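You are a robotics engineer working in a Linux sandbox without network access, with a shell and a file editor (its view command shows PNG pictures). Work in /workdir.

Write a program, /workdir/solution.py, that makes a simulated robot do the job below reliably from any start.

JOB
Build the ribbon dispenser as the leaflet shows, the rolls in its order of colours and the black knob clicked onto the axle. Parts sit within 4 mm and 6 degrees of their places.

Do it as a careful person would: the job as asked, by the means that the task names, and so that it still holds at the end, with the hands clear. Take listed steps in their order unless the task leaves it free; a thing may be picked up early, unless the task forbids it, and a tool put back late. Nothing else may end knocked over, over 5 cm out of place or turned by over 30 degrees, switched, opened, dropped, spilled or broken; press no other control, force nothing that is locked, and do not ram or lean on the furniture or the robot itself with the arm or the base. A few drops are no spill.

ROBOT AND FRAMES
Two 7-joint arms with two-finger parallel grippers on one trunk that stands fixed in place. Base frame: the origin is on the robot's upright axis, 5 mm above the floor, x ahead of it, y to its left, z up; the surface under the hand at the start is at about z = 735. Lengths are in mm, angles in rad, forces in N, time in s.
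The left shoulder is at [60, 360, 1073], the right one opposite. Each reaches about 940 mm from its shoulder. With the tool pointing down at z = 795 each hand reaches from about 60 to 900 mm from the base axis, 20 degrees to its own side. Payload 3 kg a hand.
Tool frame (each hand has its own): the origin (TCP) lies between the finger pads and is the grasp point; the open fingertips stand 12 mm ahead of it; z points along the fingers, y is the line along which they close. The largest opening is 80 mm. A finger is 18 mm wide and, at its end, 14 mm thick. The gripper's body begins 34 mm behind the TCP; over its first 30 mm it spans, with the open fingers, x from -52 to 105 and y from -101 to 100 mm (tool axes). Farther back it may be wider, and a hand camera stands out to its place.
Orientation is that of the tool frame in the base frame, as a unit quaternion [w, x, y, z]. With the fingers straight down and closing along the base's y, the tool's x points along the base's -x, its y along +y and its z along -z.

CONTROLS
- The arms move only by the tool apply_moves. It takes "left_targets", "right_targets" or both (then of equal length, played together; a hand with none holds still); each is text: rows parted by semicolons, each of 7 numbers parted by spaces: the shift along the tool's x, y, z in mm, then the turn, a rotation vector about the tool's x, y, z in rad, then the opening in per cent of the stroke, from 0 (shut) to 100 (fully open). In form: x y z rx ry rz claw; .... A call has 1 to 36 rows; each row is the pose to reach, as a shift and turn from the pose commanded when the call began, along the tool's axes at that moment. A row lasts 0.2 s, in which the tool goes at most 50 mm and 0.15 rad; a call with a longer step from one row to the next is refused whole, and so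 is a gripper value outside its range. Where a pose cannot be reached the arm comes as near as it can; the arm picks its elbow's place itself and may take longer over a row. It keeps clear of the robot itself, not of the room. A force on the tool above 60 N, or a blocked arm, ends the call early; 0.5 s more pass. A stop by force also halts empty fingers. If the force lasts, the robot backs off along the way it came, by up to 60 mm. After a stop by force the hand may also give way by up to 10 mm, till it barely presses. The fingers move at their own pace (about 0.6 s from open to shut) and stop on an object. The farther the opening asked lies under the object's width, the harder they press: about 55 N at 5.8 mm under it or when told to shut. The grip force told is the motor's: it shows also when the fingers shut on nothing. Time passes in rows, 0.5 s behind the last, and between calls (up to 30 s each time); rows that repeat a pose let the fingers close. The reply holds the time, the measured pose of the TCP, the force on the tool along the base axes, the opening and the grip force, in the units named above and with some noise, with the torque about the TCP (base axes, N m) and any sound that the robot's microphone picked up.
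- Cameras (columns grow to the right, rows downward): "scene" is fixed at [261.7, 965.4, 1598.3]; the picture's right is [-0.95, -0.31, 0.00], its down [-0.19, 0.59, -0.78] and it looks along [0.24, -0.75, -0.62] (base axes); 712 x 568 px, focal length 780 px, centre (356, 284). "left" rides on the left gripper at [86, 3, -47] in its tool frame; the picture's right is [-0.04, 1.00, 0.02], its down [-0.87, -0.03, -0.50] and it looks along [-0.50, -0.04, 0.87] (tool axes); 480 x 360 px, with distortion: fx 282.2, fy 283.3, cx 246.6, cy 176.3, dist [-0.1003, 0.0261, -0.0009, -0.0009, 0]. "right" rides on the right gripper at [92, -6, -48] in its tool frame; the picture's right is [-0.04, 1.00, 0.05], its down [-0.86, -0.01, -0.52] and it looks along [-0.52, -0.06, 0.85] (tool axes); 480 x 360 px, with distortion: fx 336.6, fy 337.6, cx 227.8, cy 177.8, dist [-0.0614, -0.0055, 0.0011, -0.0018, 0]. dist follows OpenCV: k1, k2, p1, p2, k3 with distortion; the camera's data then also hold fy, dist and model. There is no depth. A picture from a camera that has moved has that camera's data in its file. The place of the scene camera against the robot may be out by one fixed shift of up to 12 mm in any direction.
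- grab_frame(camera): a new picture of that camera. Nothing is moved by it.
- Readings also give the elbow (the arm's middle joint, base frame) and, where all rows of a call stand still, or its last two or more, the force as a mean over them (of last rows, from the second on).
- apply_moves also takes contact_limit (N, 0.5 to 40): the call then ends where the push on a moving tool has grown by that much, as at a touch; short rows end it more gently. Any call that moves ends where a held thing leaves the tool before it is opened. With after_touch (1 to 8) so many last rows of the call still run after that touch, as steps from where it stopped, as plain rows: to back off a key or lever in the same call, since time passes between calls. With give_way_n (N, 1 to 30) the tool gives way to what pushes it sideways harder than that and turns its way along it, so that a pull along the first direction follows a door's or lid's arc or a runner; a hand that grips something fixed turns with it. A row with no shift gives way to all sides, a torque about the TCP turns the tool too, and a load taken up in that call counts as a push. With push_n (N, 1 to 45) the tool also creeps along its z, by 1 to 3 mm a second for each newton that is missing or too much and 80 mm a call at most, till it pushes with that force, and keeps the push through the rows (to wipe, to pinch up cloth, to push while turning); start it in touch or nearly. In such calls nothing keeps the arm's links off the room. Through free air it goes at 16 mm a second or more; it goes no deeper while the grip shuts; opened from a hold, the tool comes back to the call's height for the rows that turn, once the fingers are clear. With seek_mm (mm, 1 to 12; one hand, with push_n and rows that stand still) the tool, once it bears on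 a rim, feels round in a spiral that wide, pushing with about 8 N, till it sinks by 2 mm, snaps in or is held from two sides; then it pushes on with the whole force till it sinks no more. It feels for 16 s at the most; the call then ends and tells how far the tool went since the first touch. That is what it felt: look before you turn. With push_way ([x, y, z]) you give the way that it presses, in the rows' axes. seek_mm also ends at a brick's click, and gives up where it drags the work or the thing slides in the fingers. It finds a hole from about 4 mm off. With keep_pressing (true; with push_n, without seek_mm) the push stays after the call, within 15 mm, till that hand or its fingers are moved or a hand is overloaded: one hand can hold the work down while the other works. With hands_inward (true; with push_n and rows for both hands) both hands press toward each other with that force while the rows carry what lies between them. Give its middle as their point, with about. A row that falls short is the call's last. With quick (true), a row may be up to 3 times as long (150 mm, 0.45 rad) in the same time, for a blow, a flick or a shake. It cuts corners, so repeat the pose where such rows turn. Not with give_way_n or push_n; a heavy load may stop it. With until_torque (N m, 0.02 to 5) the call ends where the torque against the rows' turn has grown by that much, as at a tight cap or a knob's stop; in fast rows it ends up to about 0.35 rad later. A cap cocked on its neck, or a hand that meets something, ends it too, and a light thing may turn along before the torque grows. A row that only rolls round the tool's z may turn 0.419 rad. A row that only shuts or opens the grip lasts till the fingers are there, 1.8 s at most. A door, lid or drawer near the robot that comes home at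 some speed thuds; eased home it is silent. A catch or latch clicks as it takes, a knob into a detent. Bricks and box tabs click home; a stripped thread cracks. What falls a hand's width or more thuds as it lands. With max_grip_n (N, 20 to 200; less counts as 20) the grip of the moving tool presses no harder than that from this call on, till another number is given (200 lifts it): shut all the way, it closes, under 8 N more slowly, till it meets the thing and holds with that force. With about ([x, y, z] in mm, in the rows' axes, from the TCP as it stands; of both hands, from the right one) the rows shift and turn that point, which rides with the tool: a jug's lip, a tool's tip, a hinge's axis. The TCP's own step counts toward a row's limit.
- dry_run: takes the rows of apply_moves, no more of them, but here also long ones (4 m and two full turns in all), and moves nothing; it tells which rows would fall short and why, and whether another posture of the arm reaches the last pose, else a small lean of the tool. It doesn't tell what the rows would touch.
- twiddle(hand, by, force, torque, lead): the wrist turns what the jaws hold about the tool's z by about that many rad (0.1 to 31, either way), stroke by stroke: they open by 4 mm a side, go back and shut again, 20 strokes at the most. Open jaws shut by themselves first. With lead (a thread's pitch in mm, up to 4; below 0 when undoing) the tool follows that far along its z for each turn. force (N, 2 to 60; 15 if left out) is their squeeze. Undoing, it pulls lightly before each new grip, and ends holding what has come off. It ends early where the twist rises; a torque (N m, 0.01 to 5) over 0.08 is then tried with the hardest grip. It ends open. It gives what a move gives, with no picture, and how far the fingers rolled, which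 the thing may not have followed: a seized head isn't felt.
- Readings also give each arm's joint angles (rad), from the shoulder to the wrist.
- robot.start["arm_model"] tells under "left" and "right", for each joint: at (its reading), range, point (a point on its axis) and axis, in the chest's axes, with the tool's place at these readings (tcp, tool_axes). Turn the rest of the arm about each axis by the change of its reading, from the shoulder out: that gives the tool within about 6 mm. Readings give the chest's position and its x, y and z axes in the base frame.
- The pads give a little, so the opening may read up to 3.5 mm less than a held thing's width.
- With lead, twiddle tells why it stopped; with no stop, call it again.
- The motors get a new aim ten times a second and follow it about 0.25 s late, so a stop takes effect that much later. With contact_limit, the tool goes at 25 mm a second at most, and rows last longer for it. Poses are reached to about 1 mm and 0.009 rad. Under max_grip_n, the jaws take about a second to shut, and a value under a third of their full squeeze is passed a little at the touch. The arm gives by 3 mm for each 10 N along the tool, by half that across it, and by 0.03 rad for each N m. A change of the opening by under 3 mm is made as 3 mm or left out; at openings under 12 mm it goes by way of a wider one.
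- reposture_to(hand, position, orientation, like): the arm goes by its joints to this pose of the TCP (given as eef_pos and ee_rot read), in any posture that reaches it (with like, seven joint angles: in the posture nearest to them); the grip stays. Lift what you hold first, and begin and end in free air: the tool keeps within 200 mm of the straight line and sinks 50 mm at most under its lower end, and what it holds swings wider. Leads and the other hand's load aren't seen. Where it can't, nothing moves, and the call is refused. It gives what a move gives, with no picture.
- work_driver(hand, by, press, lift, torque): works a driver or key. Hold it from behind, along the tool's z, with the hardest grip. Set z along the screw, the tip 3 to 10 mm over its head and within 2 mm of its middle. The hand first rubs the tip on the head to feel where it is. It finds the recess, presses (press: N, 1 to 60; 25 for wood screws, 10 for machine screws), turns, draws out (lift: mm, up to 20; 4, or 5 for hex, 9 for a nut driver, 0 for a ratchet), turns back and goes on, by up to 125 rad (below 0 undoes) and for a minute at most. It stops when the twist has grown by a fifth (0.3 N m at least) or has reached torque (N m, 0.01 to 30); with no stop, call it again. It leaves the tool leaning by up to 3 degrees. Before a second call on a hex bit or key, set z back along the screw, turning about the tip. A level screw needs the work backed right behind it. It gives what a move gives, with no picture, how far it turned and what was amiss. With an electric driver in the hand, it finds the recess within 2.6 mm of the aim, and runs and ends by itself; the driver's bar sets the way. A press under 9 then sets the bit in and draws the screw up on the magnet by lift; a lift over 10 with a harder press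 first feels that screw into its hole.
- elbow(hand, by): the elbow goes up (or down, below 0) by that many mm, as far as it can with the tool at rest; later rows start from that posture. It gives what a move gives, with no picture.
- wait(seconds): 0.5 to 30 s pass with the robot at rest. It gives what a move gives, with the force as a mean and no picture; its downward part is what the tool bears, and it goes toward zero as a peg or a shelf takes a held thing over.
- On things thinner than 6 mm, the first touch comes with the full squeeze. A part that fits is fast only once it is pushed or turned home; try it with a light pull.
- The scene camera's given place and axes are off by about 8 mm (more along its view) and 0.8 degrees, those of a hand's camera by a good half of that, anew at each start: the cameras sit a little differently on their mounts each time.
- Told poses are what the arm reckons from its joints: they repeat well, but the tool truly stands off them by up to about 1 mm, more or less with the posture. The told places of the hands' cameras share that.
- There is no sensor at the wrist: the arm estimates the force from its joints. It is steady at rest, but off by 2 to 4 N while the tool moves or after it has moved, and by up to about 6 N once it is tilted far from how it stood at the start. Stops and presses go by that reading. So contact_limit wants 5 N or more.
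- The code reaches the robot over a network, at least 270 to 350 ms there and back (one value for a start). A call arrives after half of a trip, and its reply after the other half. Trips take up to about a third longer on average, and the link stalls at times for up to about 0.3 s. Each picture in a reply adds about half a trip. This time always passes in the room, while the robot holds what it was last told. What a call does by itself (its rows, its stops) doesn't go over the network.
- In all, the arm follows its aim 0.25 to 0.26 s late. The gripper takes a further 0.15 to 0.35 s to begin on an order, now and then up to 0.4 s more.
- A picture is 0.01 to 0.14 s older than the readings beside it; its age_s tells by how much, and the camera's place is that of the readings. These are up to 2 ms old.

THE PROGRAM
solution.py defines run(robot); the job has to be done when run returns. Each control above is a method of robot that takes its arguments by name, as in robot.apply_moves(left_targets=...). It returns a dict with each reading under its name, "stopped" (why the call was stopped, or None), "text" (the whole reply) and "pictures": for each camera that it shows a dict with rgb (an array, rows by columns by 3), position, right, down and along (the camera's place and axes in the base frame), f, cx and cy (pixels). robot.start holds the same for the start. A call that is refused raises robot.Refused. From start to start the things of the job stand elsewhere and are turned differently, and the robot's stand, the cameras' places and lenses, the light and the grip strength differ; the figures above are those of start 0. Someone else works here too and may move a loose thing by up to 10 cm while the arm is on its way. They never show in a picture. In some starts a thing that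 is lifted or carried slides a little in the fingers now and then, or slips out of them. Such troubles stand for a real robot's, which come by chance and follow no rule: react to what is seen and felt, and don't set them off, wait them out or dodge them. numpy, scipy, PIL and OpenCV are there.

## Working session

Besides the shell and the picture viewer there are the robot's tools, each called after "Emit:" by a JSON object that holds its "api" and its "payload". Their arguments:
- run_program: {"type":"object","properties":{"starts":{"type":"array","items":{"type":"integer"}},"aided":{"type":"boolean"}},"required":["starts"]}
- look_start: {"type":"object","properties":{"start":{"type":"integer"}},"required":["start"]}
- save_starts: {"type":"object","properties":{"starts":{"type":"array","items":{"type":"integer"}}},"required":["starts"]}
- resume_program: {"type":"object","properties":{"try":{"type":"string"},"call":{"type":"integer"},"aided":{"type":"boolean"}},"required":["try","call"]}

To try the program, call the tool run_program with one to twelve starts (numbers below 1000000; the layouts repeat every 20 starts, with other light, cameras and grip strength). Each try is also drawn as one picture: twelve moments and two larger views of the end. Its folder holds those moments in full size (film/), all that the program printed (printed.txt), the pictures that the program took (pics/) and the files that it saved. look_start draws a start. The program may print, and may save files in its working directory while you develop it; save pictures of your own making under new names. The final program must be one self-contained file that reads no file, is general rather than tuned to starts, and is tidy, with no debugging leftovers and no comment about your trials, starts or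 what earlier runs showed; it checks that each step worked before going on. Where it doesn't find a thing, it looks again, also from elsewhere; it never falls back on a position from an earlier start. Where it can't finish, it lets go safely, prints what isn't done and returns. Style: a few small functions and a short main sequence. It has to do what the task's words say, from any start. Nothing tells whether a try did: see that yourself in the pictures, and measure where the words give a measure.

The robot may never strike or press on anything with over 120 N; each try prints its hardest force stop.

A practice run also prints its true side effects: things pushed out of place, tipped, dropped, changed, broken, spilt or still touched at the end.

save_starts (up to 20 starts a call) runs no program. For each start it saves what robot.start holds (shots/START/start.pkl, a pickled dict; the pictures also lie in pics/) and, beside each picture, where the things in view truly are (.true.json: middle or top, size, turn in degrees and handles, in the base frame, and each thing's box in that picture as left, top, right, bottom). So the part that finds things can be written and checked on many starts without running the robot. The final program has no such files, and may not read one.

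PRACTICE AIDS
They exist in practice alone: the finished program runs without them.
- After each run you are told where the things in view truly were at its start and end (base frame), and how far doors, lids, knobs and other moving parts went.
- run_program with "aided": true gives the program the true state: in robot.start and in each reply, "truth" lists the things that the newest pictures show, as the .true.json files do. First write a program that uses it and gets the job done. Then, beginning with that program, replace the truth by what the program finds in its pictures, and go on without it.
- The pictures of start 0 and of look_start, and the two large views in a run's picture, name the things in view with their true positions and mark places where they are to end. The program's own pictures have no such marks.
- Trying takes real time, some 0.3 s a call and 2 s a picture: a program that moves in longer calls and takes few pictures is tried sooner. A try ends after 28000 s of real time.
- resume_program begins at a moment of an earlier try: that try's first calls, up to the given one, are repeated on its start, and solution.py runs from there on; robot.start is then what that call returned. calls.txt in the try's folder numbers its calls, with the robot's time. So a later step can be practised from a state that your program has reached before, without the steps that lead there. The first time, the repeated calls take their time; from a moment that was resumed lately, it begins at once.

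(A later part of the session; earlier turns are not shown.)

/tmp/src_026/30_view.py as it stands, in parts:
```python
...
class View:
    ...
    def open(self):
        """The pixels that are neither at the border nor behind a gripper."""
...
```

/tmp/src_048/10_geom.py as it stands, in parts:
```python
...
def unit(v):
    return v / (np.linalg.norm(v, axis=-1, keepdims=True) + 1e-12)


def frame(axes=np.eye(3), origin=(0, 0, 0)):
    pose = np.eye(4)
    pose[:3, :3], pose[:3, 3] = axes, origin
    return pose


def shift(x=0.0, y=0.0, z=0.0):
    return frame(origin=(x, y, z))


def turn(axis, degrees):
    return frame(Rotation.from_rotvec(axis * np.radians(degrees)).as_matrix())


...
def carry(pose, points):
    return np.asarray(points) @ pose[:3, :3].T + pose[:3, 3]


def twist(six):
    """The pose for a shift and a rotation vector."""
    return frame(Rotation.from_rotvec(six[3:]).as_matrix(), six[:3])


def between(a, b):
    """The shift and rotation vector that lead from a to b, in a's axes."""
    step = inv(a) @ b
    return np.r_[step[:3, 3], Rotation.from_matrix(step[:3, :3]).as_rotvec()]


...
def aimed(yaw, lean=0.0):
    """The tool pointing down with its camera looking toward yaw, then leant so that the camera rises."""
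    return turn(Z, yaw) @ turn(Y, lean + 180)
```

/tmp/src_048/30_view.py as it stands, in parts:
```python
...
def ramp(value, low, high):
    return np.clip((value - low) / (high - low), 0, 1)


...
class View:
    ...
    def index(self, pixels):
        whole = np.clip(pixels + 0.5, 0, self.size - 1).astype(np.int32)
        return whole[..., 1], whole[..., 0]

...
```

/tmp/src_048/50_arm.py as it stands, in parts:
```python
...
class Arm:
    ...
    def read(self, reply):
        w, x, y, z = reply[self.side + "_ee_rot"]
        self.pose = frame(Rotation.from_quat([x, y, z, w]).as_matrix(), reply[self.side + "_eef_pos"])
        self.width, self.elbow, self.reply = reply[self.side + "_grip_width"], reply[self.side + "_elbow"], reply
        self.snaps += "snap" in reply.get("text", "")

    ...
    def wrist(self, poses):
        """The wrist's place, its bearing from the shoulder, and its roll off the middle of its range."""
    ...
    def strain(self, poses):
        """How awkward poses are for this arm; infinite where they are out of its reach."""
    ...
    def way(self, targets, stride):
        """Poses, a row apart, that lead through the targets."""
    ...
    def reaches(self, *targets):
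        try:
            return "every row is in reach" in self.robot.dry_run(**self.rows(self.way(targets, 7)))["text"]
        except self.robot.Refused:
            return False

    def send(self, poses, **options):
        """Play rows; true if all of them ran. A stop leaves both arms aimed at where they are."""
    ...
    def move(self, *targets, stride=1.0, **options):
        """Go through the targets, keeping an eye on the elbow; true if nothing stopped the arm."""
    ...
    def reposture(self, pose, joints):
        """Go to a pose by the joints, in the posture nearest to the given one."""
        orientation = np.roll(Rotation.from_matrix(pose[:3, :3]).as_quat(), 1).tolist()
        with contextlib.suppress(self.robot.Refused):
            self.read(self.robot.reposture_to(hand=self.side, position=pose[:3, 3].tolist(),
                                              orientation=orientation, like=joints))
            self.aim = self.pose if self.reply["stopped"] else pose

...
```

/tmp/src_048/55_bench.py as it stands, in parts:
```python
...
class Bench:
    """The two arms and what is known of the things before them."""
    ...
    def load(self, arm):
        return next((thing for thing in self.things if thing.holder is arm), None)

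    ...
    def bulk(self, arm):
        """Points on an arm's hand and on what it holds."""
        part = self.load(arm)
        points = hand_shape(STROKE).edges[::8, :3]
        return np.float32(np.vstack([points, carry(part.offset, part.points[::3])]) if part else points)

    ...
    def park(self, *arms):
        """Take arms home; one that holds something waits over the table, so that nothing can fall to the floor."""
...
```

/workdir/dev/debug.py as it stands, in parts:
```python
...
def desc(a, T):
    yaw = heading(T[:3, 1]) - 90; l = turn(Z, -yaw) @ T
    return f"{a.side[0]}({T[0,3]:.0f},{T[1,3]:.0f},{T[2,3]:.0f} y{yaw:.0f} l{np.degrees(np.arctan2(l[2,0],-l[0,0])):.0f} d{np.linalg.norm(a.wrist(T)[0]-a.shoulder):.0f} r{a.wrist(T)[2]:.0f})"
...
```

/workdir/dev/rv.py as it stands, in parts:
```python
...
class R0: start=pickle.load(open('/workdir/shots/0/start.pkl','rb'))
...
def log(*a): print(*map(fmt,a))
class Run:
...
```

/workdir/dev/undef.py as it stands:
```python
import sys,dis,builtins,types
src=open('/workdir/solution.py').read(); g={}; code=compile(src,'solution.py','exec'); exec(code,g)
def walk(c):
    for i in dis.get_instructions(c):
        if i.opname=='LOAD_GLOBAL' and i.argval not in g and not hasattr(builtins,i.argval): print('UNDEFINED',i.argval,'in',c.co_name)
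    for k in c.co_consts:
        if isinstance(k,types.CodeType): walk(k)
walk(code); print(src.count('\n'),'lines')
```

```bash
cd /workdir && cat > /tmp/kin.py <<'E'
from scipy.optimize import least_squares
class Kin:
    def __init__(s,start,side):
        s.m=m={k:np.array(v,float) for k,v in start['arm_model'][side].items()}; s.chest=frame(np.transpose(start['chest axes']),start['chest position'])
    def fk(s,q):
        m=s.m; T=s.chest; P=[]; A=[]
        for a,p,d in zip(m['axis'],m['point'],np.array(q)-m['at']):
            P.append(carry(T,p)); A.append(T[:3,:3]@a); T=T@shift(*p)@turn(unit(a),np.degrees(d))@shift(*-p)
        return T@frame(Rotation.from_matrix(m['tool_axes'].T).as_matrix(),m['tcp']),np.array(P),np.array(A)
    def ik(s,T,q0,fix):
        def f(q): return np.r_[between(T,s.fk(q)[0])*[1,1,1,200,200,200],fix(q)]
        r=least_squares(f,q0); return r.x,r.cost
    def jac(s,q):
        T,P,A=s.fk(q); return np.r_[np.cross(A,T[:3,3]-P).T/1000,A.T]
E
cat > /tmp/k3.py <<'E'
exec(open('/workdir/dev/rv.py').read()); exec(open('/tmp/kin.py').read())
K=Kin(R0.start,'right'); r=Run('048_start160'); a=r.b.right
st=[s for s in r.shots if s[0]==690][0]; T=st[2][1][0]; print(T, a.wrist(T), a.shoulder)
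for z in (865,760):
  T=T.copy(); T[2,3]=z; q=np.array([0,-.3,0,2.6,0,.6,0.]); print(z,desc(a,T))
  for q3 in np.r_[np.arange(0,1.3,.4),np.arange(0,-2.9,-.3)]:
    if q3==0: q=np.array([0,-.3,0,2.6,0,.6,0.])
    q,c=K.ik(T,q,lambda q:100*(q[2]-q3)); _,P,A=K.fk(q); sv=np.linalg.svd(K.jac(q))[1]
    print(q.round(2),round(c,1),'elbow',P[3].round(),'wrist',P[4].round(),'d',np.linalg.norm(P[4]-P[0]).round(),'sv',sv[-1].round(3),np.prod(sv).round(4))
E
python3 /tmp/k3.py; python3 -c "
import json,glob
for n in ('048_start160','048_start161'):
    print(open(f'/workdir/runs/{n}/log.txt').read()[:0], json.load(open(glob.glob(f'/workdir/runs/{n}/pics/000_right.json')[0]))['position'])
import pickle
for i in range(20):
    s=pickle.load(open(f'/workdir/shots/{i}/start.pkl','rb')); print(i,s['chest position'],s['chest axes'][0],s['arm_model']['right']['point'][0])
"
```

```text
[[  -0.14   -0.88    0.45  428.7 ]
 [  -0.94    0.26    0.23 -418.5 ]
 [  -0.32   -0.39   -0.87  865.8 ]
 [   0.      0.      0.      1.  ]] (array([ 270.7 , -409.38, 1025.63]), np.float64(-20.878185080600307), np.float64(69.91257058897565)) [  60.1 -360.  1072.8]
865 r(429,-418,865 y73 l-19 d222 r70)
[-0.63  0.18  0.    2.82 -1.34 -0.47 -0.6 ] 0.0 elbow [ 171. -440. 1370.] wrist [ 282. -520. 1002.] d 283.0 sv 0.053 0.0105
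[-1.03  0.18  0.4   2.84 -1.31 -0.41 -0.66] 0.0 elbow [ 156. -458. 1369.] wrist [ 278. -516. 1001.] d 278.0 sv 0.041 0.0079
[-1.44  0.23  0.8   2.87 -1.21 -0.33 -0.79] 0.0 elbow [ 136. -479. 1367.] wrist [ 272. -507. 1000.] d 268.0 sv 0.03 0.005
[-1.79  0.32  1.2   2.96 -0.77 -0.25 -1.22] 0.0 elbow [ 108. -501. 1364.] wrist [ 259. -472. 1002.] d 239.0 sv 0.04 0.0067
[-0.63  0.18  0.    2.82 -1.34 -0.47 -0.6 ] 0.0 elbow [ 171. -440. 1370.] wrist [ 282. -520. 1002.] d 283.0 sv 0.053 0.0105
[-0.32  0.19 -0.3   2.81 -1.36 -0.52 -0.56] 0.0 elbow [ 182. -426. 1369.] wrist [ 284. -523. 1002.] d 286.0 sv 0.062 0.0115
[-0.01  0.22 -0.6   2.8  -1.36 -0.59 -0.53] 0.0 elbow [ 195. -408. 1366.] wrist [ 286. -525. 1003.] d 289.0 sv 0.073 0.0117
[ 0.3   0.3  -0.9   2.79 -1.36 -0.69 -0.47] 0.0 elbow [ 216. -379. 1359.] wrist [ 289. -528. 1004.] d 293.0 sv 0.087 0.0115
[ 0.64  0.56 -1.2   2.76 -1.33 -0.95 -0.37] 0.0 elbow [ 262. -306. 1324.] wrist [ 297. -534. 1006.] d 301.0 sv 0.1 0.0157
[ 0.96  2.07 -1.5   2.58 -0.68 -2.14  0.47] 0.0 elbow [ 285. -182.  917.] wrist [ 360. -549. 1035.] d 357.0 sv 0.183 0.0415
[ 0.88  2.64 -1.8   2.52 -0.07 -2.32  1.22] 0.0 elbow [ 229. -283.  804.] wrist [ 405. -515. 1067.] d 378.0 sv 0.107 0.029
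[ 0.67  2.85 -2.1   2.52  0.19 -2.31  1.55] 0.0 elbow [ 207. -334.  782.] wrist [ 413. -491. 1078.] d 377.0 sv 0.101 0.025
[ 0.41  2.93 -2.4   2.53  0.31 -2.29  1.7 ] 0.0 elbow [ 197. -361.  776.] wrist [ 415. -478. 1081.] d 374.0 sv 0.136 0.0294
[ 0.14  2.97 -2.7   2.54  0.38 -2.27  1.78] 0.0 elbow [ 191. -378.  774.] wrist [ 415. -471. 1083.] d 371.0 sv 0.183 0.0345
760 r(429,-418,760 y73 l-19 d265 r70)
[-0.51  0.59 -0.    2.8  -0.71 -0.7  -1.22] 0.0 elbow [ 273. -480. 1290.] wrist [ 259. -472.  897.] d 288.0 sv 0.124 0.0231
[-0.9   0.62  0.4   2.85 -0.41 -0.6  -1.58] 0.0 elbow [ 237. -533. 1286.] wrist [ 258. -442.  905.] d 272.0 sv 0.126 0.0221
[-1.24  0.76  0.8   2.88  0.08 -0.56 -2.09] 0.0 elbow [ 200. -586. 1263.] wrist [ 275. -404.  923.] d 265.0 sv 0.136 0.0237
[-1.58  1.31  1.2   2.76  0.86 -0.83 -3.07] 0.0 elbow [ 135. -674. 1125.] wrist [ 342. -381.  964.] d 303.0 sv 0.131 0.0278
[-0.51  0.59 -0.    2.8  -0.71 -0.7  -1.22] 0.0 elbow [ 273. -480. 1290.] wrist [ 259. -472.  897.] d 288.0 sv 0.124 0.0231
[-0.2   0.63 -0.3   2.77 -0.84 -0.81 -0.99] 0.0 elbow [ 300. -433. 1282.] wrist [ 264. -491.  895.] d 301.0 sv 0.132 0.0251
[ 0.14  0.75 -0.6   2.72 -0.92 -0.97 -0.76] 0.0 elbow [ 329. -368. 1258.] wrist [ 273. -509.  895.] d 315.0 sv 0.145 0.0284
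[ 0.52  1.06 -0.9   2.66 -0.93 -1.28 -0.45] 0.0 elbow [ 353. -266. 1183.] wrist [ 291. -529.  899.] d 335.0 sv 0.167 0.037
[ 1.02  2.02 -1.2   2.51 -0.51 -1.92  0.39] 0.0 elbow [ 267. -168.  909.] wrist [ 354. -550.  926.] d 380.0 sv 0.194 0.0496
[ 1.26  2.78 -1.4   2.41  0.09 -2.1   1.29] 131.5 elbow [ 167. -292.  772.] wrist [ 424. -514.  970.] d 408.0 sv 0.076 0.0227
[ 1.29  3.98 -1.84  2.59  0.84 -1.55  2.45] 8.4 elbow [  75. -593.  845.] wrist [ 398. -418.  984.] d 354.0 sv 0.153 0.0345
[ 0.8   3.35 -2.1   2.51  0.52 -1.91  1.9 ] 0.0 elbow [  94. -428.  755.] wrist [ 414. -461.  980.] d 379.0 sv 0.093 0.0236
[ 0.46  3.27 -2.4   2.5   0.46 -1.94  1.8 ] 0.0 elbow [ 101. -402.  752.] wrist [ 414. -469.  979.] d 382.0 sv 0.14 0.0337
[ 0.14  3.25 -2.7   2.5   0.43 -1.96  1.76] 0.0 elbow [ 105. -389.  751.] wrist [ 415. -473.  978.] d 384.0 sv 0.186 0.0419
 [466.7, -130.5, 1092.3]
 [427.8, -262.2, 1022.8]
0 [0.1, 0.0, 1072.8] [1.0, 0.0, 0.0] [60.0, -360.0, 0.0]
1 [-0.0, -0.1, 1072.9] [1.0, -0.0004, 0.0] [60.0, -360.0, 0.0]
2 [0.0, -0.1, 1073.0] [1.0, -0.0003, 0.0] [60.0, -360.0, 0.0]
3 [-0.0, 0.0, 1073.0] [1.0, -0.0004, 0.0] [60.0, -360.0, 0.0]
4 [0.0, -0.1, 1073.0] [1.0, 0.0, 0.0] [60.0, -360.0, 0.0]
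5 [0.1, 0.1, 1073.1] [1.0, 0.0, 0.0] [60.0, -360.0, 0.0]
6 [-0.0, -0.0, 1072.9] [1.0, 0.0003, 0.0] [60.0, -360.0, 0.0]
7 [0.0, -0.0, 1073.1] [1.0, -0.0001, 0.0] [60.0, -360.0, 0.0]
8 [0.1, -0.0, 1073.1] [1.0, -0.0001, 0.0] [60.0, -360.0, 0.0]
9 [0.0, -0.1, 1073.1] [1.0, -0.0002, 0.0] [60.0, -360.0, 0.0]
10 [-0.1, -0.0, 1072.9] [1.0, -0.0005, 0.0] [60.0, -360.0, 0.0]
11 [-0.0, 0.2, 1072.9] [1.0, 0.0, 0.0] [60.0, -360.0, 0.0]
12 [0.1, 0.2, 1073.1] [1.0, -0.0002, 0.0] [60.0, -360.0, 0.0]
13 [0.0, -0.0, 1073.2] [1.0, -0.0001, 0.0] [60.0, -360.0, 0.0]
14 [-0.1, 0.0, 1072.8] [1.0, 0.0, 0.0] [60.0, -360.0, 0.0]
15 [-0.0, 0.1, 1072.9] [1.0, -0.0005, 0.0] [60.0, -360.0, 0.0]
16 [-0.1, -0.1, 1072.9] [1.0, 0.0002, 0.0] [60.0, -360.0, 0.0]
17 [-0.2, -0.1, 1073.0] [1.0, -0.0001, 0.0] [60.0, -360.0, 0.0]
18 [0.1, -0.1, 1072.9] [1.0, 0.0005, 0.0] [60.0, -360.0, 0.0]
19 [0.1, -0.1, 1072.9] [1.0, 0.0, 0.0] [60.0, -360.0, 0.0]
```

```bash
cd /workdir && cat > /tmp/k4.py <<'E'
exec(open('/workdir/dev/rv.py').read())
import re
b=Bench(R0)
def q6(a,T):
    place=a.wrist(T)[0]-a.shoulder; d=np.linalg.norm(place); h=unit(place*[1,1,0])
    slope=np.degrees(np.arcsin(-place[2]/d)+np.arccos(min(1,(d*d+47624)/(785.6*d))))+12.1
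    return np.degrees(np.arctan2(-T[2,2],T[:3,2]@h))-slope, np.degrees(np.arcsin(T[:3,2]@np.cross(Z,h)))*a.sign
allq=[]
for d in sorted(glob.glob('/workdir/runs/0[34]*_start*')):
    n=d.split('/')[-1]
    if n<'036' or not os.path.exists(d+'/ck.pkl'): continue
    L=open(d+'/log.txt').read(); shots=pickle.load(open(d+'/ck.pkl','rb'))[1]
    E={int(c):float(v) for c,v in re.findall(r'\[(\d+) \d+s\]    ELBOW \w+ ([\d.]+)',L)}
    tags={int(c):t for c,t in re.findall(r'\[(\d+) \d+s\] ((?:pick|grip) [a-z ]+) s',L)}
    wall=re.findall(r'wall (-\d+)',L)
    for c,side,hs,*_ in shots:
        a=getattr(b,side); T=hs[b.arms.index(a)][0]; q,s=q6(a,T); allq.append(q); e=min([E.get(k,999) for k in range(c-2,c+6)])
        if q<-3 or (e<140 and side=='right'): print(n,c,tags.get(c,'look'),desc(a,T),f'q6 {q:.0f} side {s:.0f} room {e:.0f} wall {wall[-1:]}')
print(np.percentile(allq,[0,1,5,25,50,100]))
E
python3 /tmp/k4.py | grep -v 048_start160 | cut -c1-150 | tail -70
```

```text
036_start131 26 look r(450,-110,1100 y-0 l5 d458 r-76) q6 69 side -2 room 121 wall ['-1000']
036_start131 573 grip knob r(614,100,877 y-180 l48 d544 r53) q6 -5 side 31 room 999 wall ['-1000']
036_start131 609 grip knob r(453,-129,930 y30 l-40 d259 r-46) q6 -27 side 0 room 999 wall ['-1000']
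040_start125 646 grip knob r(465,-16,896 y45 l-40 d339 r-32) q6 -27 side -3 room 999 wall ['-577']
040_start128 777 grip knob r(487,21,903 y60 l-40 d384 r-1) q6 -18 side -11 room 999 wall ['-592']
040_start134 558 grip knob r(664,-246,872 y-210 l48 d443 r51) q6 -14 side 32 room 999 wall ['-757']
040_start134 593 grip knob r(472,-62,949 y30 l-40 d310 r-62) q6 -19 side 3 room 999 wall ['-757']
042_start135 533 look r(621,-432,883 y-210 l30 d397 r94) q6 -5 side 12 room 999 wall ['-703']
042_start136 484 look r(409,-389,769 y-115 l25 d269 r-130) q6 -7 side -24 room 999 wall ['-820']
042_start136 505 look r(408,-390,769 y-115 l28 d269 r-126) q6 -8 side -28 room 999 wall ['-820']
042_start136 508 look l(369,-151,883 y-45 l-40 d409 r79) q6 -20 side 8 room 999 wall ['-820']
042_start136 518 look r(420,-365,770 y-115 l28 d272 r-131) q6 -10 side -27 room 999 wall ['-820']
042_start136 524 look r(486,-227,770 y-115 l28 d332 r-151) q6 -16 side -22 room 999 wall ['-820']
042_start136 533 look r(484,-230,769 y64 l-30 d329 r30) q6 -18 side -24 room 999 wall ['-820']
042_start136 613 look r(485,-229,769 y65 l-30 d330 r31) q6 -18 side -24 room 999 wall ['-820']
042_start201 604 grip knob r(449,-50,900 y45 l-40 d306 r-27) q6 -29 side -3 room 999 wall ['-739']
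042_start201 662 grip rail l(524,158,935 y-60 l-40 d333 r-28) q6 -7 side -24 room 999 wall ['-739']
042_start201 665 look l(524,158,935 y-60 l-40 d333 r-28) q6 -7 side -24 room 999 wall ['-739']
042_start204 617 grip knob r(512,-86,904 y45 l-40 d338 r-9) q6 -24 side -8 room 999 wall ['-757']
045_start143 688 grip knob r(483,-14,908 y45 l-40 d352 r-29) q6 -23 side -3 room 999 wall ['-697']
045_start143 758 grip rail l(529,189,954 y-45 l-40 d315 r-13) q6 -11 side -16 room 999 wall ['-697']
045_start143 761 look l(529,190,954 y-45 l-40 d314 r-13) q6 -11 side -16 room 999 wall ['-697']
045_start146 303 grip red roll l(645,23,866 y-245 l43 d501 r153) q6 -7 side -25 room 999 wall ['-673']
045_start146 305 look l(645,23,805 y-245 l43 d514 r153) q6 -13 side -25 room 999 wall ['-673']
045_start146 313 look l(645,23,775 y-245 l43 d523 r153) q6 -16 side -25 room 999 wall ['-673']
045_start149 598 grip knob r(480,8,902 y45 l-40 d365 r-36) q6 -24 side -2 room 999 wall ['-724']
045_start150 618 grip knob r(391,-74,930 y30 l-40 d244 r-76) q6 -25 side 6 room 999 wall ['-739']
045_start156 209 grip right cheek l(482,-18,906 y-60 l-40 d379 r1) q6 -18 side -11 room 999 wall ['-1000']
045_start156 213 look l(482,-18,906 y-60 l-40 d378 r1) q6 -18 side -11 room 999 wall ['-1000']
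045_start156 297 look l(463,24,980 y-60 l-40 d337 r-3) q6 -8 side -13 room 999 wall ['-1000']
045_start156 643 look l(493,-24,769 y-61 l-25 d443 r15) q6 -11 side -8 room 999 wall ['-1000']
045_start156 653 look l(501,-31,769 y-60 l-25 d452 r16) q6 -10 side -8 room 999 wall ['-1000']
045_start156 663 look l(503,-41,769 y-61 l-25 d460 r16) q6 -9 side -8 room 999 wall ['-1000']
046_start132 516 look l(542,-64,945 y-30 l-40 d445 r73) q6 -9 side 7 room 999 wall ['-640']
046_start132 636 grip knob r(486,25,892 y60 l-40 d387 r-1) q6 -20 side -11 room 999 wall ['-640']
046_start146 505 look r(460,-222,774 y65 l-25 d311 r24) q6 -15 side -19 room 999 wall ['-673']
046_start146 508 look l(461,-35,886 y-30 l-28 d394 r71) q6 -4 side 7 room 999 wall ['-673']
046_start146 519 look r(470,-201,776 y65 l-25 d323 r21) q6 -15 side -18 room 999 wall ['-673']
046_start146 525 look r(534,-60,775 y65 l-24 d430 r5) q6 -7 side -14 room 999 wall ['-673']
046_start146 533 look r(533,-60,774 y65 l-30 d423 r10) q6 -14 side -17 room 999 wall ['-673']
046_start146 687 pick knob l(515,99,867 y-30 l-25 d362 r46) q6 -7 side 0 room 999 wall ['-673']
046_start146 710 look r(535,-61,774 y65 l-30 d424 r10) q6 -14 side -17 room 999 wall ['-673']
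046_start151 26 look r(450,-110,1100 y0 l5 d459 r-75) q6 70 side -3 room 124 wall ['-1000']
046_start151 563 grip knob r(614,100,877 y-180 l48 d545 r53) q6 -5 side 31 room 999 wall ['-1000']
046_start151 599 grip knob r(473,-110,972 y30 l-40 d282 r-48) q6 -17 side 0 room 999 wall ['-1000']
046_start154 568 grip knob r(663,-246,873 y-210 l48 d443 r50) q6 -14 side 33 room 999 wall ['-757']
046_start154 603 grip knob r(477,-84,930 y30 l-40 d302 r-55) q6 -24 side 2 room 999 wall ['-757']
047_start160 681 look r(543,-338,879 y-210 l30 d323 r79) q6 -8 side 17 room 999 wall ['-691']
047_start160 717 look r(540,-396,879 y-210 l30 d316 r89) q6 -11 side 13 room 999 wall ['-691']
047_start160 772 grip knob r(484,-52,896 y45 l-40 d333 r-22) q6 -27 side -5 room 999 wall ['-691']
047_start160 809 look r(448,-387,872 y75 l0 d301 r34) q6 25 side 0 room 94 wall ['-691']
047_start160 812 pick rail r(429,-419,865 y73 l-18 d221 r70) q6 -16 side -19 room 94 wall ['-691']
047_start160 850 look r(622,-16,872 y30 l0 d571 r-47) q6 45 side 0 room 135 wall ['-691']
047_start160 854 look r(629,-13,872 y-255 l0 d579 r28) q6 46 side 0 room 103 wall ['-691']
047_start160 903 pick rail r(424,-432,865 y73 l-0 d215 r35) q6 -15 side 2 room 999 wall ['-691']
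047_start161 540 grip left cheek l(610,200,862 y-0 l-45 d389 r92) q6 -32 side 10 room 999 wall ['-736']
047_start161 1030 grip knob r(466,-63,891 y45 l-40 d314 r-21) q6 -29 side -5 room 999 wall ['-736']
047_start162 671 grip knob r(468,69,913 y45 l-40 d396 r-49) q6 -19 side 1 room 999 wall ['-589']
047_start165 519 pick axle r(553,-251,870 y0 l-23 d348 r-64) q6 -4 side 5 room 999 wall ['-589']
047_start165 646 grip knob r(485,-12,934 y45 l-40 d352 r-30) q6 -19 side -3 room 999 wall ['-589']
047_start165 701 look l(545,151,991 y-45 l-40 d342 r-6) q6 -5 side -14 room 999 wall ['-589']
047_start165 708 grip rail l(546,151,939 y-45 l-40 d341 r-6) q6 -14 side -14 room 999 wall ['-589']
047_start165 711 look l(546,151,939 y-45 l-40 d340 r-6) q6 -14 side -14 room 999 wall ['-589']
048_start161 835 grip rail l(573,77,906 y-45 l-40 d396 r6) q6 -18 side -10 room 999 wall ['-736']
048_start161 838 look l(574,77,906 y-45 l-40 d396 r6) q6 -18 side -10 room 999 wall ['-736']
048_start175 707 grip knob r(463,-35,936 y45 l-40 d320 r-29) q6 -21 side -3 room 999 wall ['-688']
048_start177 481 look l(587,-131,932 y-30 l-40 d525 r76) q6 -3 side 8 room 999 wall ['-709']
048_start177 544 look r(600,-379,873 y-210 l30 d377 r86) q6 -6 side 15 room 999 wall ['-709']
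048_start177 591 grip knob r(498,-73,904 y45 l-40 d333 r-15) q6 -25 side -6 room 999 wall ['-709']
[-31.54  -4.53  14.84  33.27  42.62  89.82]
```

```bash
cd /workdir && cat dev/mk.sh && cat > /tmp/elb.py <<'E'

def run(robot):
    b = Bench(robot); a = b.right; rng = np.random.default_rng(int(np.asarray(robot.start["pictures"]["left"]["rgb"], np.int64).sum()) % 100000); data = []
    for arm in b.arms: arm.wall = shift(y=1000 * arm.sign)
    b.park(*b.arms); t0 = time.time()
    while len(data) < 110:
        T = shift(rng.uniform(380, 500), rng.uniform(-480, -100), 790) @ turn(carry(turn(Z, rng.uniform(-100, 100)), Y), -rng.uniform(0, 45)) @ aimed(rng.uniform(-60, 130))
        if not np.isfinite(a.strain(T)) or carry(T, b.bulk(a))[:, 2].min() < 770: continue
        up = shift(z=100) @ T
        try:
            if not a.reaches(up, T): continue
            rec = []
            for goal in (up, T, up):
                q0, start, poses = a.reply["right_joint angles"], a.aim, a.way([goal], 1)
                ok = a.send(poses[:36])
                rec.append((q0, start, poses[:36], a.reply["right_joint angles"], a.elbow, ok))
            data.append((T, rec)); pickle.dump(data, open("elb.pkl", "wb"))
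            a.move(a.home); a.reposture(a.home, a.posture)
        except robot.Refused as e:
            a.reposture(a.home, a.posture)
E
dev/mk.sh /tmp/elb.py
```

```text
#!/bin/bash
cd /workdir; cat src/*.py dev/debug.py "$@" > solution.py; python3 dev/undef.py
2120 lines
```

Emit:
{"api": "run_program", "payload": {"starts": [11,131,151], "aided": true}}

```text
start 11: the program ran to its end; ended at 1225 s after 664 calls; force stops 0; side effects: none; picture: runs/049_start11/film.png
truly, at the start (base frame, mm): ribbon dispenser base middle [756.0, -157.0, 760.0], turned -147.0 degrees; ribbon roll middle [783.0, 93.0, 778.0], turned -22.0 degrees; ribbon roll middle [679.0, 177.0, 778.0], turned 166.0 degrees; ribbon roll middle [791.0, 193.0, 778.0], turned -7.0 degrees; ribbon roll middle [787.0, 143.0, 778.0], turned -7.0 degrees; ribbon roll middle [675.0, 127.0, 778.0], turned 5.0 degrees; ribbon roll middle [683.0, 227.0, 778.0], turned -132.0 degrees; wooden cheek middle [807.0, -415.0, 792.0], turned 99.0 degrees; wooden cheek middle [813.0, -468.0, 792.0], turned 88.0 degrees; steel axle middle [712.0, -438.0, 764.0], turned 178.0 degrees; wooden rail middle [606.0, -471.0, 763.0], turned 75.0 degrees; black end knob middle [832.0, -518.0, 760.0], turned 48.0 degrees; parts board middle [732.0, -436.0, 755.0], turned -92.0 degrees; parts board middle [731.0, 161.0, 758.0], turned -95.0 degrees
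truly, at the end (base frame, mm): ribbon dispenser base middle [756.0, -157.0, 760.0], turned -147.0 degrees; ribbon roll middle [783.0, 93.0, 778.0], turned -22.0 degrees; ribbon roll middle [679.0, 177.0, 778.0], turned 166.0 degrees; ribbon roll middle [791.0, 193.0, 778.0], turned -7.0 degrees; ribbon roll middle [787.0, 143.0, 778.0], turned -7.0 degrees; ribbon roll middle [675.0, 127.0, 778.0], turned 5.0 degrees; ribbon roll middle [683.0, 227.0, 778.0], turned -132.0 degrees; wooden cheek middle [807.0, -415.0, 792.0], turned 99.0 degrees; wooden cheek middle [813.0, -468.0, 792.0], turned 88.0 degrees; steel axle middle [712.0, -438.0, 764.0], turned 178.0 degrees; wooden rail middle [606.0, -471.0, 763.0], turned 75.0 degrees; black end knob middle [832.0, -518.0, 760.0], turned 48.0 degrees

start 131: the program ran to its end; ended at 1176 s after 664 calls; force stops 0; side effects: none; picture: runs/049_start131/film.png
truly, at the start (base frame, mm): ribbon dispenser base middle [756.0, -157.0, 760.0], turned -147.0 degrees; ribbon roll middle [783.0, 93.0, 778.0], turned -22.0 degrees; ribbon roll middle [679.0, 177.0, 778.0], turned 166.0 degrees; ribbon roll middle [791.0, 193.0, 778.0], turned -7.0 degrees; ribbon roll middle [787.0, 143.0, 778.0], turned -7.0 degrees; ribbon roll middle [675.0, 127.0, 778.0], turned 5.0 degrees; ribbon roll middle [683.0, 227.0, 778.0], turned -132.0 degrees; wooden cheek middle [807.0, -415.0, 792.0], turned 99.0 degrees; wooden cheek middle [813.0, -468.0, 792.0], turned 88.0 degrees; steel axle middle [712.0, -438.0, 764.0], turned 178.0 degrees; wooden rail middle [606.0, -471.0, 763.0], turned 75.0 degrees; black end knob middle [832.0, -518.0, 760.0], turned 48.0 degrees; parts board middle [731.0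, 161.0, 758.0], turned -95.0 degrees; parts board middle [732.0, -436.0, 755.0], turned -92.0 degrees
truly, at the end (base frame, mm): ribbon dispenser base middle [756.0, -157.0, 760.0], turned -147.0 degrees; ribbon roll middle [783.0, 93.0, 778.0], turned -22.0 degrees; ribbon roll middle [679.0, 177.0, 778.0], turned 166.0 degrees; ribbon roll middle [791.0, 193.0, 778.0], turned -7.0 degrees; ribbon roll middle [787.0, 143.0, 778.0], turned -7.0 degrees; ribbon roll middle [675.0, 127.0, 778.0], turned 5.0 degrees; ribbon roll middle [683.0, 227.0, 778.0], turned -132.0 degrees; wooden cheek middle [807.0, -415.0, 792.0], turned 99.0 degrees; wooden cheek middle [813.0, -468.0, 792.0], turned 88.0 degrees; steel axle middle [712.0, -438.0, 764.0], turned 178.0 degrees; wooden rail middle [606.0, -471.0, 763.0], turned 75.0 degrees; black end knob middle [832.0, -518.0, 760.0], turned 48.0 degrees

start 151: the program ran to its end; ended at 1170 s after 664 calls; force stops 0; side effects: none; picture: runs/049_start151/film.png
truly, at the start (base frame, mm): ribbon dispenser base middle [756.0, -157.0, 760.0], turned -147.0 degrees; ribbon roll middle [783.0, 93.0, 778.0], turned -22.0 degrees; ribbon roll middle [679.0, 177.0, 778.0], turned 166.0 degrees; ribbon roll middle [791.0, 193.0, 778.0], turned -7.0 degrees; ribbon roll middle [787.0, 143.0, 778.0], turned -7.0 degrees; ribbon roll middle [675.0, 127.0, 778.0], turned 5.0 degrees; ribbon roll middle [683.0, 227.0, 778.0], turned -66.0 degrees; wooden cheek middle [807.0, -415.0, 792.0], turned 99.0 degrees; wooden cheek middle [813.0, -468.0, 792.0], turned 88.0 degrees; steel axle middle [712.0, -438.0, 764.0], turned 178.0 degrees; wooden rail middle [606.0, -471.0, 763.0], turned 75.0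 degrees; black end knob middle [832.0, -518.0, 760.0], turned 48.0 degrees; parts board middle [732.0, -436.0, 755.0], turned -92.0 degrees; parts board middle [731.0, 161.0, 758.0], turned -95.0 degrees
truly, at the end (base frame, mm): ribbon dispenser base middle [756.0, -157.0, 760.0], turned -147.0 degrees; ribbon roll middle [783.0, 93.0, 778.0], turned -22.0 degrees; ribbon roll middle [679.0, 177.0, 778.0], turned 166.0 degrees; ribbon roll middle [791.0, 193.0, 778.0], turned -7.0 degrees; ribbon roll middle [787.0, 143.0, 778.0], turned -7.0 degrees; ribbon roll middle [675.0, 127.0, 778.0], turned 5.0 degrees; ribbon roll middle [683.0, 227.0, 778.0], turned -66.0 degrees; wooden cheek middle [807.0, -415.0, 792.0], turned 99.0 degrees; wooden cheek middle [813.0, -468.0, 792.0], turned 88.0 degrees; steel axle middle [712.0, -438.0, 764.0], turned 178.0 degrees; wooden rail middle [606.0, -471.0, 763.0], turned 75.0 degrees; black end knob middle [832.0, -518.0, 760.0], turned 48.0 degrees
```

```bash
cd /workdir && cat > /tmp/k5.py <<'E'
exec(open('/workdir/dev/rv.py').read()); exec(open('/tmp/kin.py').read())
b=Bench(R0); a=b.right
def q6(a,T):
    place=a.wrist(T)[0]-a.shoulder; d=np.linalg.norm(place); h=unit(place*[1,1,0])
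    slope=np.degrees(np.arcsin(-place[2]/d)+np.arccos(min(1,(d*d+47624)/(785.6*d))))+12.1
    return np.degrees(np.arctan2(-T[2,2],T[:3,2]@h))-slope, np.degrees(np.arcsin(T[:3,2]@np.cross(Z,h)))*a.sign,d,place[1]
D=sum([pickle.load(open(f,'rb')) for f in glob.glob('/workdir/runs/049*/elb.pkl')],[])
R=np.array([(*q6(a,T),a.wrist(T)[2],*[-r[4][1]-360 for r in rec],all(r[5] for r in rec),*rec[1][3]) for T,rec in D])
if __name__=='__main__':
  print(len(R),np.percentile(R[:,5:8].max(1),[0,25,50,75,90,95,100]))
  print('q6 side d wy roll | out up, down, up | ok | q')
  for r in R[np.argsort(-R[:,5:8].max(1))][:32]: print(r[:5].round().astype(int),r[5:8].round().astype(int),int(r[8]),r[9:].round(1))
  for lo,hi in ((-60,-25),(-25,-15),(-15,-5),(-5,5),(5,15),(15,60)):
    print(lo,hi,[ (lambda m:f'{m.sum():3d}:{R[m,5:8].max(initial=-99):4.0f}')((R[:,0]>=lo)&(R[:,0]<hi)&(R[:,1]>=s)&(R[:,1]<t)) for s,t in((-60,-25),(-25,-15),(-15,-6),(-6,0),(0,6),(6,15),(15,60))])
E
python3 /tmp/k5.py
```

```text
330 [-105.    -23.9     7.6    31.     67.19  106.1   216.9 ]
q6 side d wy roll | out up, down, up | ok | q
[-16 -27 302 -62  35] [155 217 157] 1 [ 1.8 -0.7 -2.1  2.7  0.3 -0.2 -1.6]
[ -5 -27 276 -27  51] [132 173 129] 1 [ 1.9 -0.6 -2.1  2.8  0.3 -0.  -1.9]
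[-12 -22 265 -31  18] [106 165 100] 1 [ 1.9 -0.6 -2.1  2.9  0.5 -0.2 -1.4]
[-11 -24 270   1  57] [126 158 126] 1 [ 2.  -0.6 -2.1  2.9  0.3 -0.1 -1.9]
[  15  -13  314 -103   98] [108 154 121] 1 [ 1.8 -0.4 -2.3  2.7 -0.3  0.3 -2.2]
[-17  11 293   3 -92] [  5 154 -32] 1 [-1.2  0.5  0.9  2.6 -1.9  0.5  2.1]
[   7  -18  315 -106   59] [ 91 152 100] 1 [ 1.9 -0.4 -2.3  2.7  0.   0.1 -1.8]
[-26   7 269 -41 -72] [ 16 144  -3] 1 [-1.2  0.4  0.8  2.6 -2.1  0.3  2.1]
[-28  -9 257 -46 -15] [ 71 142  71] 1 [ 2.1 -0.5 -2.3  2.9  0.3 -0.5 -0.7]
[ 13 -20 307 -50  87] [104 133 103] 1 [ 2.  -0.4 -2.2  2.7  0.   0.2 -2.2]
[ 18 -24 305 -53  75] [ 99 129  87] 1 [ 2.  -0.4 -2.2  2.7  0.3  0.3 -2.2]
[-29   3 248 -47 -42] [ 16 122  11] 1 [-1.   0.3  0.6  2.6 -2.4  0.2  1.9]
[ -14   21  290   82 -102] [-23 122  83] 1 [-0.9  0.6  1.1  2.6 -1.8  0.8  2.1]
[-13 -15 254   3   5] [ 72 115  66] 1 [ 2.1 -0.5 -2.1  2.9  0.5 -0.2 -1.2]
[-21 -15 256  33  26] [ 84 109  80] 1 [ 2.3 -0.5 -2.2  2.9  0.3 -0.4 -1.4]
[-25  12 278  51 -84] [-12 107 -36] 1 [-0.9  0.5  0.9  2.6 -2.   0.5  2.1]
[-43  -9 252   0  -7] [ 62 106  61] 0 [ 2.1 -0.4 -2.3  3.  -0.  -0.6 -0.6]
[ -9 -15 267  -8  39] [ 83 106  79] 1 [ 2.2 -0.4 -2.2  2.9  0.3 -0.1 -1.7]
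[  4   0 263 -24  81] [ 81 -53 104] 1 [ 0.6  0.2 -0.5  2.8  0.9  0.2 -2.8]
[ -3  -6 252 -57  96] [103  76  95] 1 [ 2.3 -0.2 -2.7  2.9 -0.2 -0.1 -2.3]
[-14  13 248  -2 -93] [-15 100 -43] 1 [-1.   0.3  0.8  2.7 -1.8  0.4  2.1]
[ -10   13  279  -29 -106] [  4 -70 100] 1 [ 0.7  0.4 -0.9  2.8 -0.7 -0.2  1.6]
[ -3  -6 275 -91  45] [  74   95 -108] 1 [ 2.3 -0.3 -2.7  2.8 -0.2 -0.  -1.4]
[-20   8 237 -42 -73] [ 1 92 -6] 1 [-0.8  0.3  0.4  2.7 -2.   0.2  2.1]
[  4  -4 262 -25  86] [ 90 -61  81] 1 [ 0.7  0.2 -0.6  2.8  1.1  0.2 -3.1]
[  0   1 243  45  64] [ 62 -57  84] 1 [ 0.6  0.2 -0.2  2.9  0.6  0.  -2.3]
[  3 -14 254 -37  25] [ 82 -96  75] 1 [ 1.1  0.3 -1.   2.8  1.4  0.5 -2.1]
[-22  -5 283  33 -29] [  9  73 -90] 1 [ 2.5 -0.5 -2.3  2.8  0.7 -0.4 -0.9]
[  1  -5 275 -35  41] [ 63 -74  72] 1 [ 0.8  0.3 -0.7  2.7  1.3  0.3 -2.4]
[-22  -9 250  34  -7] [52 71 54] 1 [ 2.4 -0.4 -2.3  2.9  0.3 -0.4 -0.9]
[  5  -6 277 -81  26] [ 64 -34  70] 1 [ 0.5  0.3 -0.6  2.7  1.1  0.3 -2. ]
[  0   6 253   8  64] [ 56 -26  69] 1 [ 0.5  0.2 -0.6  2.9 -0.4  0.  -1.6]
-60 -25 ['  0: -99', '  0: -99', '  3: 142', '  0: -99', '  2: 122', '  1: 144', '  0: -99']
-25 -15 ['  1: 217', '  0: -99', '  3: 109', '  2:  73', '  2:  62', '  3: 154', '  2:  42']
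-15 -5 ['  1: 173', '  4: 165', '  4:  35', ' 10:  56', '  9:  64', '  3: 100', '  5: 122']
-5 5 ['  0: -99', '  2:  19', ' 19:  95', ' 38: 104', ' 23:  84', ' 15:  69', '  4:  33']
5 15 ['  1: -22', '  6: 152', '  7: 154', ' 49:  70', ' 51:  47', ' 24:  30', '  6:  15']
15 60 ['  0: -99', '  1: 129', '  0: -99', '  4:  11', '  8: -16', '  6: -21', ' 11: -25']
```

```bash
cd /workdir && cat > /tmp/k6.py <<'E'
__name__='x'; exec(open('/tmp/k5.py').read())
O=R[:,5:8].max(1); lean=np.array([np.degrees(np.arccos(-T[2,2])) for T,_ in D])
print('rows d, cols lean 0,8,15,22,30,45')
for lo,hi in ((230,260),(260,290),(290,320),(320,350),(350,380),(380,600)):
    print(lo,hi,[ (lambda m:f'{m.sum():3d}:{O[m].max(initial=-99):4.0f}')((R[:,2]>=lo)&(R[:,2]<hi)&(lean>=s)&(lean<t)) for s,t in((0,8),(8,15),(15,22),(22,30),(30,46))])
print('rows wy, cols lean')
for lo,hi in ((-200,-80),(-80,-30),(-30,20),(20,70),(70,120),(120,400)):
    print(lo,hi,[ (lambda m:f'{m.sum():3d}:{O[m].max(initial=-99):4.0f}')((R[:,3]>=lo)&(R[:,3]<hi)&(lean>=s)&(lean<t)) for s,t in((0,8),(8,15),(15,22),(22,30),(30,46))])
for k,c in ((.3,70),(.5,70),(.3,60)):
  for g in (150,200,250,300):
    est=-k*R[:,3]+ramp(R[:,2],380,320)*(c+g*np.sin(np.radians(lean))); e=O-est; print(k,c,g,np.percentile(e,[50,90,97,99,100]).round())
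K=Kin(R0.start,'right')
def sim(q,start,poses,W):
    q=np.array(q,float)
    for A,B in zip([start,*poses],poses):
        for s in (.5,1,1):
            T=K.fk(q)[0]; G=A@twist(between(A,B)*s); e=np.r_[(G[:3,3]-T[:3,3])/1000,Rotation.from_matrix(G[:3,:3]@T[:3,:3].T).as_rotvec()]
            J=K.jac(q); q+=W*(J.T@np.linalg.solve((J*W)@J.T+1e-4*np.eye(6),e))
    return q
E=[]
for T,rec in [D[i] for i in np.argsort(-O)[:60:3]]:
    print([(int(-r[4][1]-360),int(-K.fk(sim(*r[:3],np.ones(7)))[1][3][1]-360)) for r in rec])
E
python3 /tmp/k6.py; for d in runs/04[0-8]_*; do echo -n "$(basename $d):$(grep -c ELBOW $d/log.txt 2>/dev/null):$(grep ELBOW $d/log.txt 2>/dev/null| awk -F'[[ ]+' '$2>30{print $6}' | sort -n | head -1) "; done
```

```text
rows d, cols lean 0,8,15,22,30,45
230 260 [' 14: 103', ' 14:  82', '  8: 122', '  5: 142', '  2: 106']
260 290 [' 34: 104', ' 16:  95', '  7: 106', '  8: 173', '  0: -99']
290 320 [' 47:  69', ' 20: 154', ' 10: 154', '  4: 129', '  2: 217']
320 350 [' 51:  49', ' 21:  29', '  9:  36', '  3: -24', '  1: -25']
350 380 [' 27:  16', '  5:  16', '  3:  -5', '  1: -22', '  3: -35']
380 600 [' 10: -43', '  1: -77', '  0: -99', '  3: -36', '  1: -69']
rows wy, cols lean
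-200 -80 ['  9:  70', '  6: 154', '  2: 152', '  0: -99', '  0: -99']
-80 -30 [' 35: 103', ' 15:  82', '  7: 133', '  4: 165', '  1: 217']
-30 20 [' 33: 104', ' 10:  64', ' 10: 154', '  4: 173', '  1: 106']
20 70 [' 32:  84', ' 15:  66', '  7:  73', '  4: 109', '  0: -99']
70 120 [' 32:  46', ' 18:  30', '  3:  -1', '  2: 122', '  1:  36']
120 400 [' 42:  -1', ' 13: -14', '  8: -12', ' 10:  42', '  6: -25']
0.3 70 150 [-54.  -4.   9.  23.  49.]
0.3 70 200 [-57. -11.   4.  14.  23.]
0.3 70 250 [-62. -15.   2.   8.  22.]
0.3 70 300 [-68. -20.   2.   8.  22.]
0.5 70 150 [-45.  17.  43.  51.  66.]
0.5 70 200 [-52.  11.  41.  50.  66.]
0.5 70 250 [-56.   7.  41.  49.  66.]
0.5 70 300 [-63.   7.  41.  49.  66.]
0.3 60 150 [-45.  -0.  14.  33.  59.]
0.3 60 200 [-48.  -5.   9.  22.  33.]
0.3 60 250 [-54. -10.   5.   8.  32.]
0.3 60 300 [-59. -12.   2.   8.  32.]
[(155, 157), (216, 216), (157, 156)]
[(125, 129), (158, 155), (126, 125)]
[(91, 83), (151, 143), (100, 86)]
[(104, 107), (133, 124), (103, 97)]
[(-22, -22), (121, 9), (82, 54)]
[(-11, -14), (106, 39), (-35, -37)]
[(81, 85), (-53, -58), (104, 108)]
[(3, 4), (-70, 55), (99, 100)]
[(89, 96), (-61, -89), (81, 86)]
[(9, 12), (72, 62), (-90, 22)]
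[(64, 66), (-34, -45), (70, 77)]
[(61, 60), (-1, -3), (67, 65)]
[(50, 53), (-18, -19), (64, 62)]
[(46, 46), (-11, -12), (62, 67)]
[(44, 45), (-3, -4), (59, 59)]
[(50, 52), (0, -8), (55, 58)]
[(33, 35), (5, 4), (49, 54)]
[(43, 46), (-22, -25), (47, 50)]
[(38, 41), (-69, -69), (46, 65)]
[(38, 40), (-41, -46), (44, 46)]
040_start125:0: 040_start128:3:149.39 040_start133:0: 040_start134:0: 040_start139:0: 040_start142:0: 041_start201:: 041_start202:: 041_start204:: 041_start205:: 041_start207:: 041_start208:: 042_start135:0: 042_start136:0: 042_start137:0: 042_start138:0: 042_start201:0: 042_start204:0: 043_start137:: 044_start137:: 045_start137:0: 045_start143:0: 045_start146:0: 045_start149:0: 045_start150:0: 045_start156:0: 046_start132:0: 046_start146:0: 046_start148:0: 046_start151:12:123.77 046_start154:0: 046_start159:0: 047_start148:0: 047_start160:10:94.08 047_start161:0: 047_start162:0: 047_start164:0: 047_start165:0: 048_start160:79:66.05 048_start161:0: 048_start172:0: 048_start175:0: 048_start177:0: 048_start180:0: 
```

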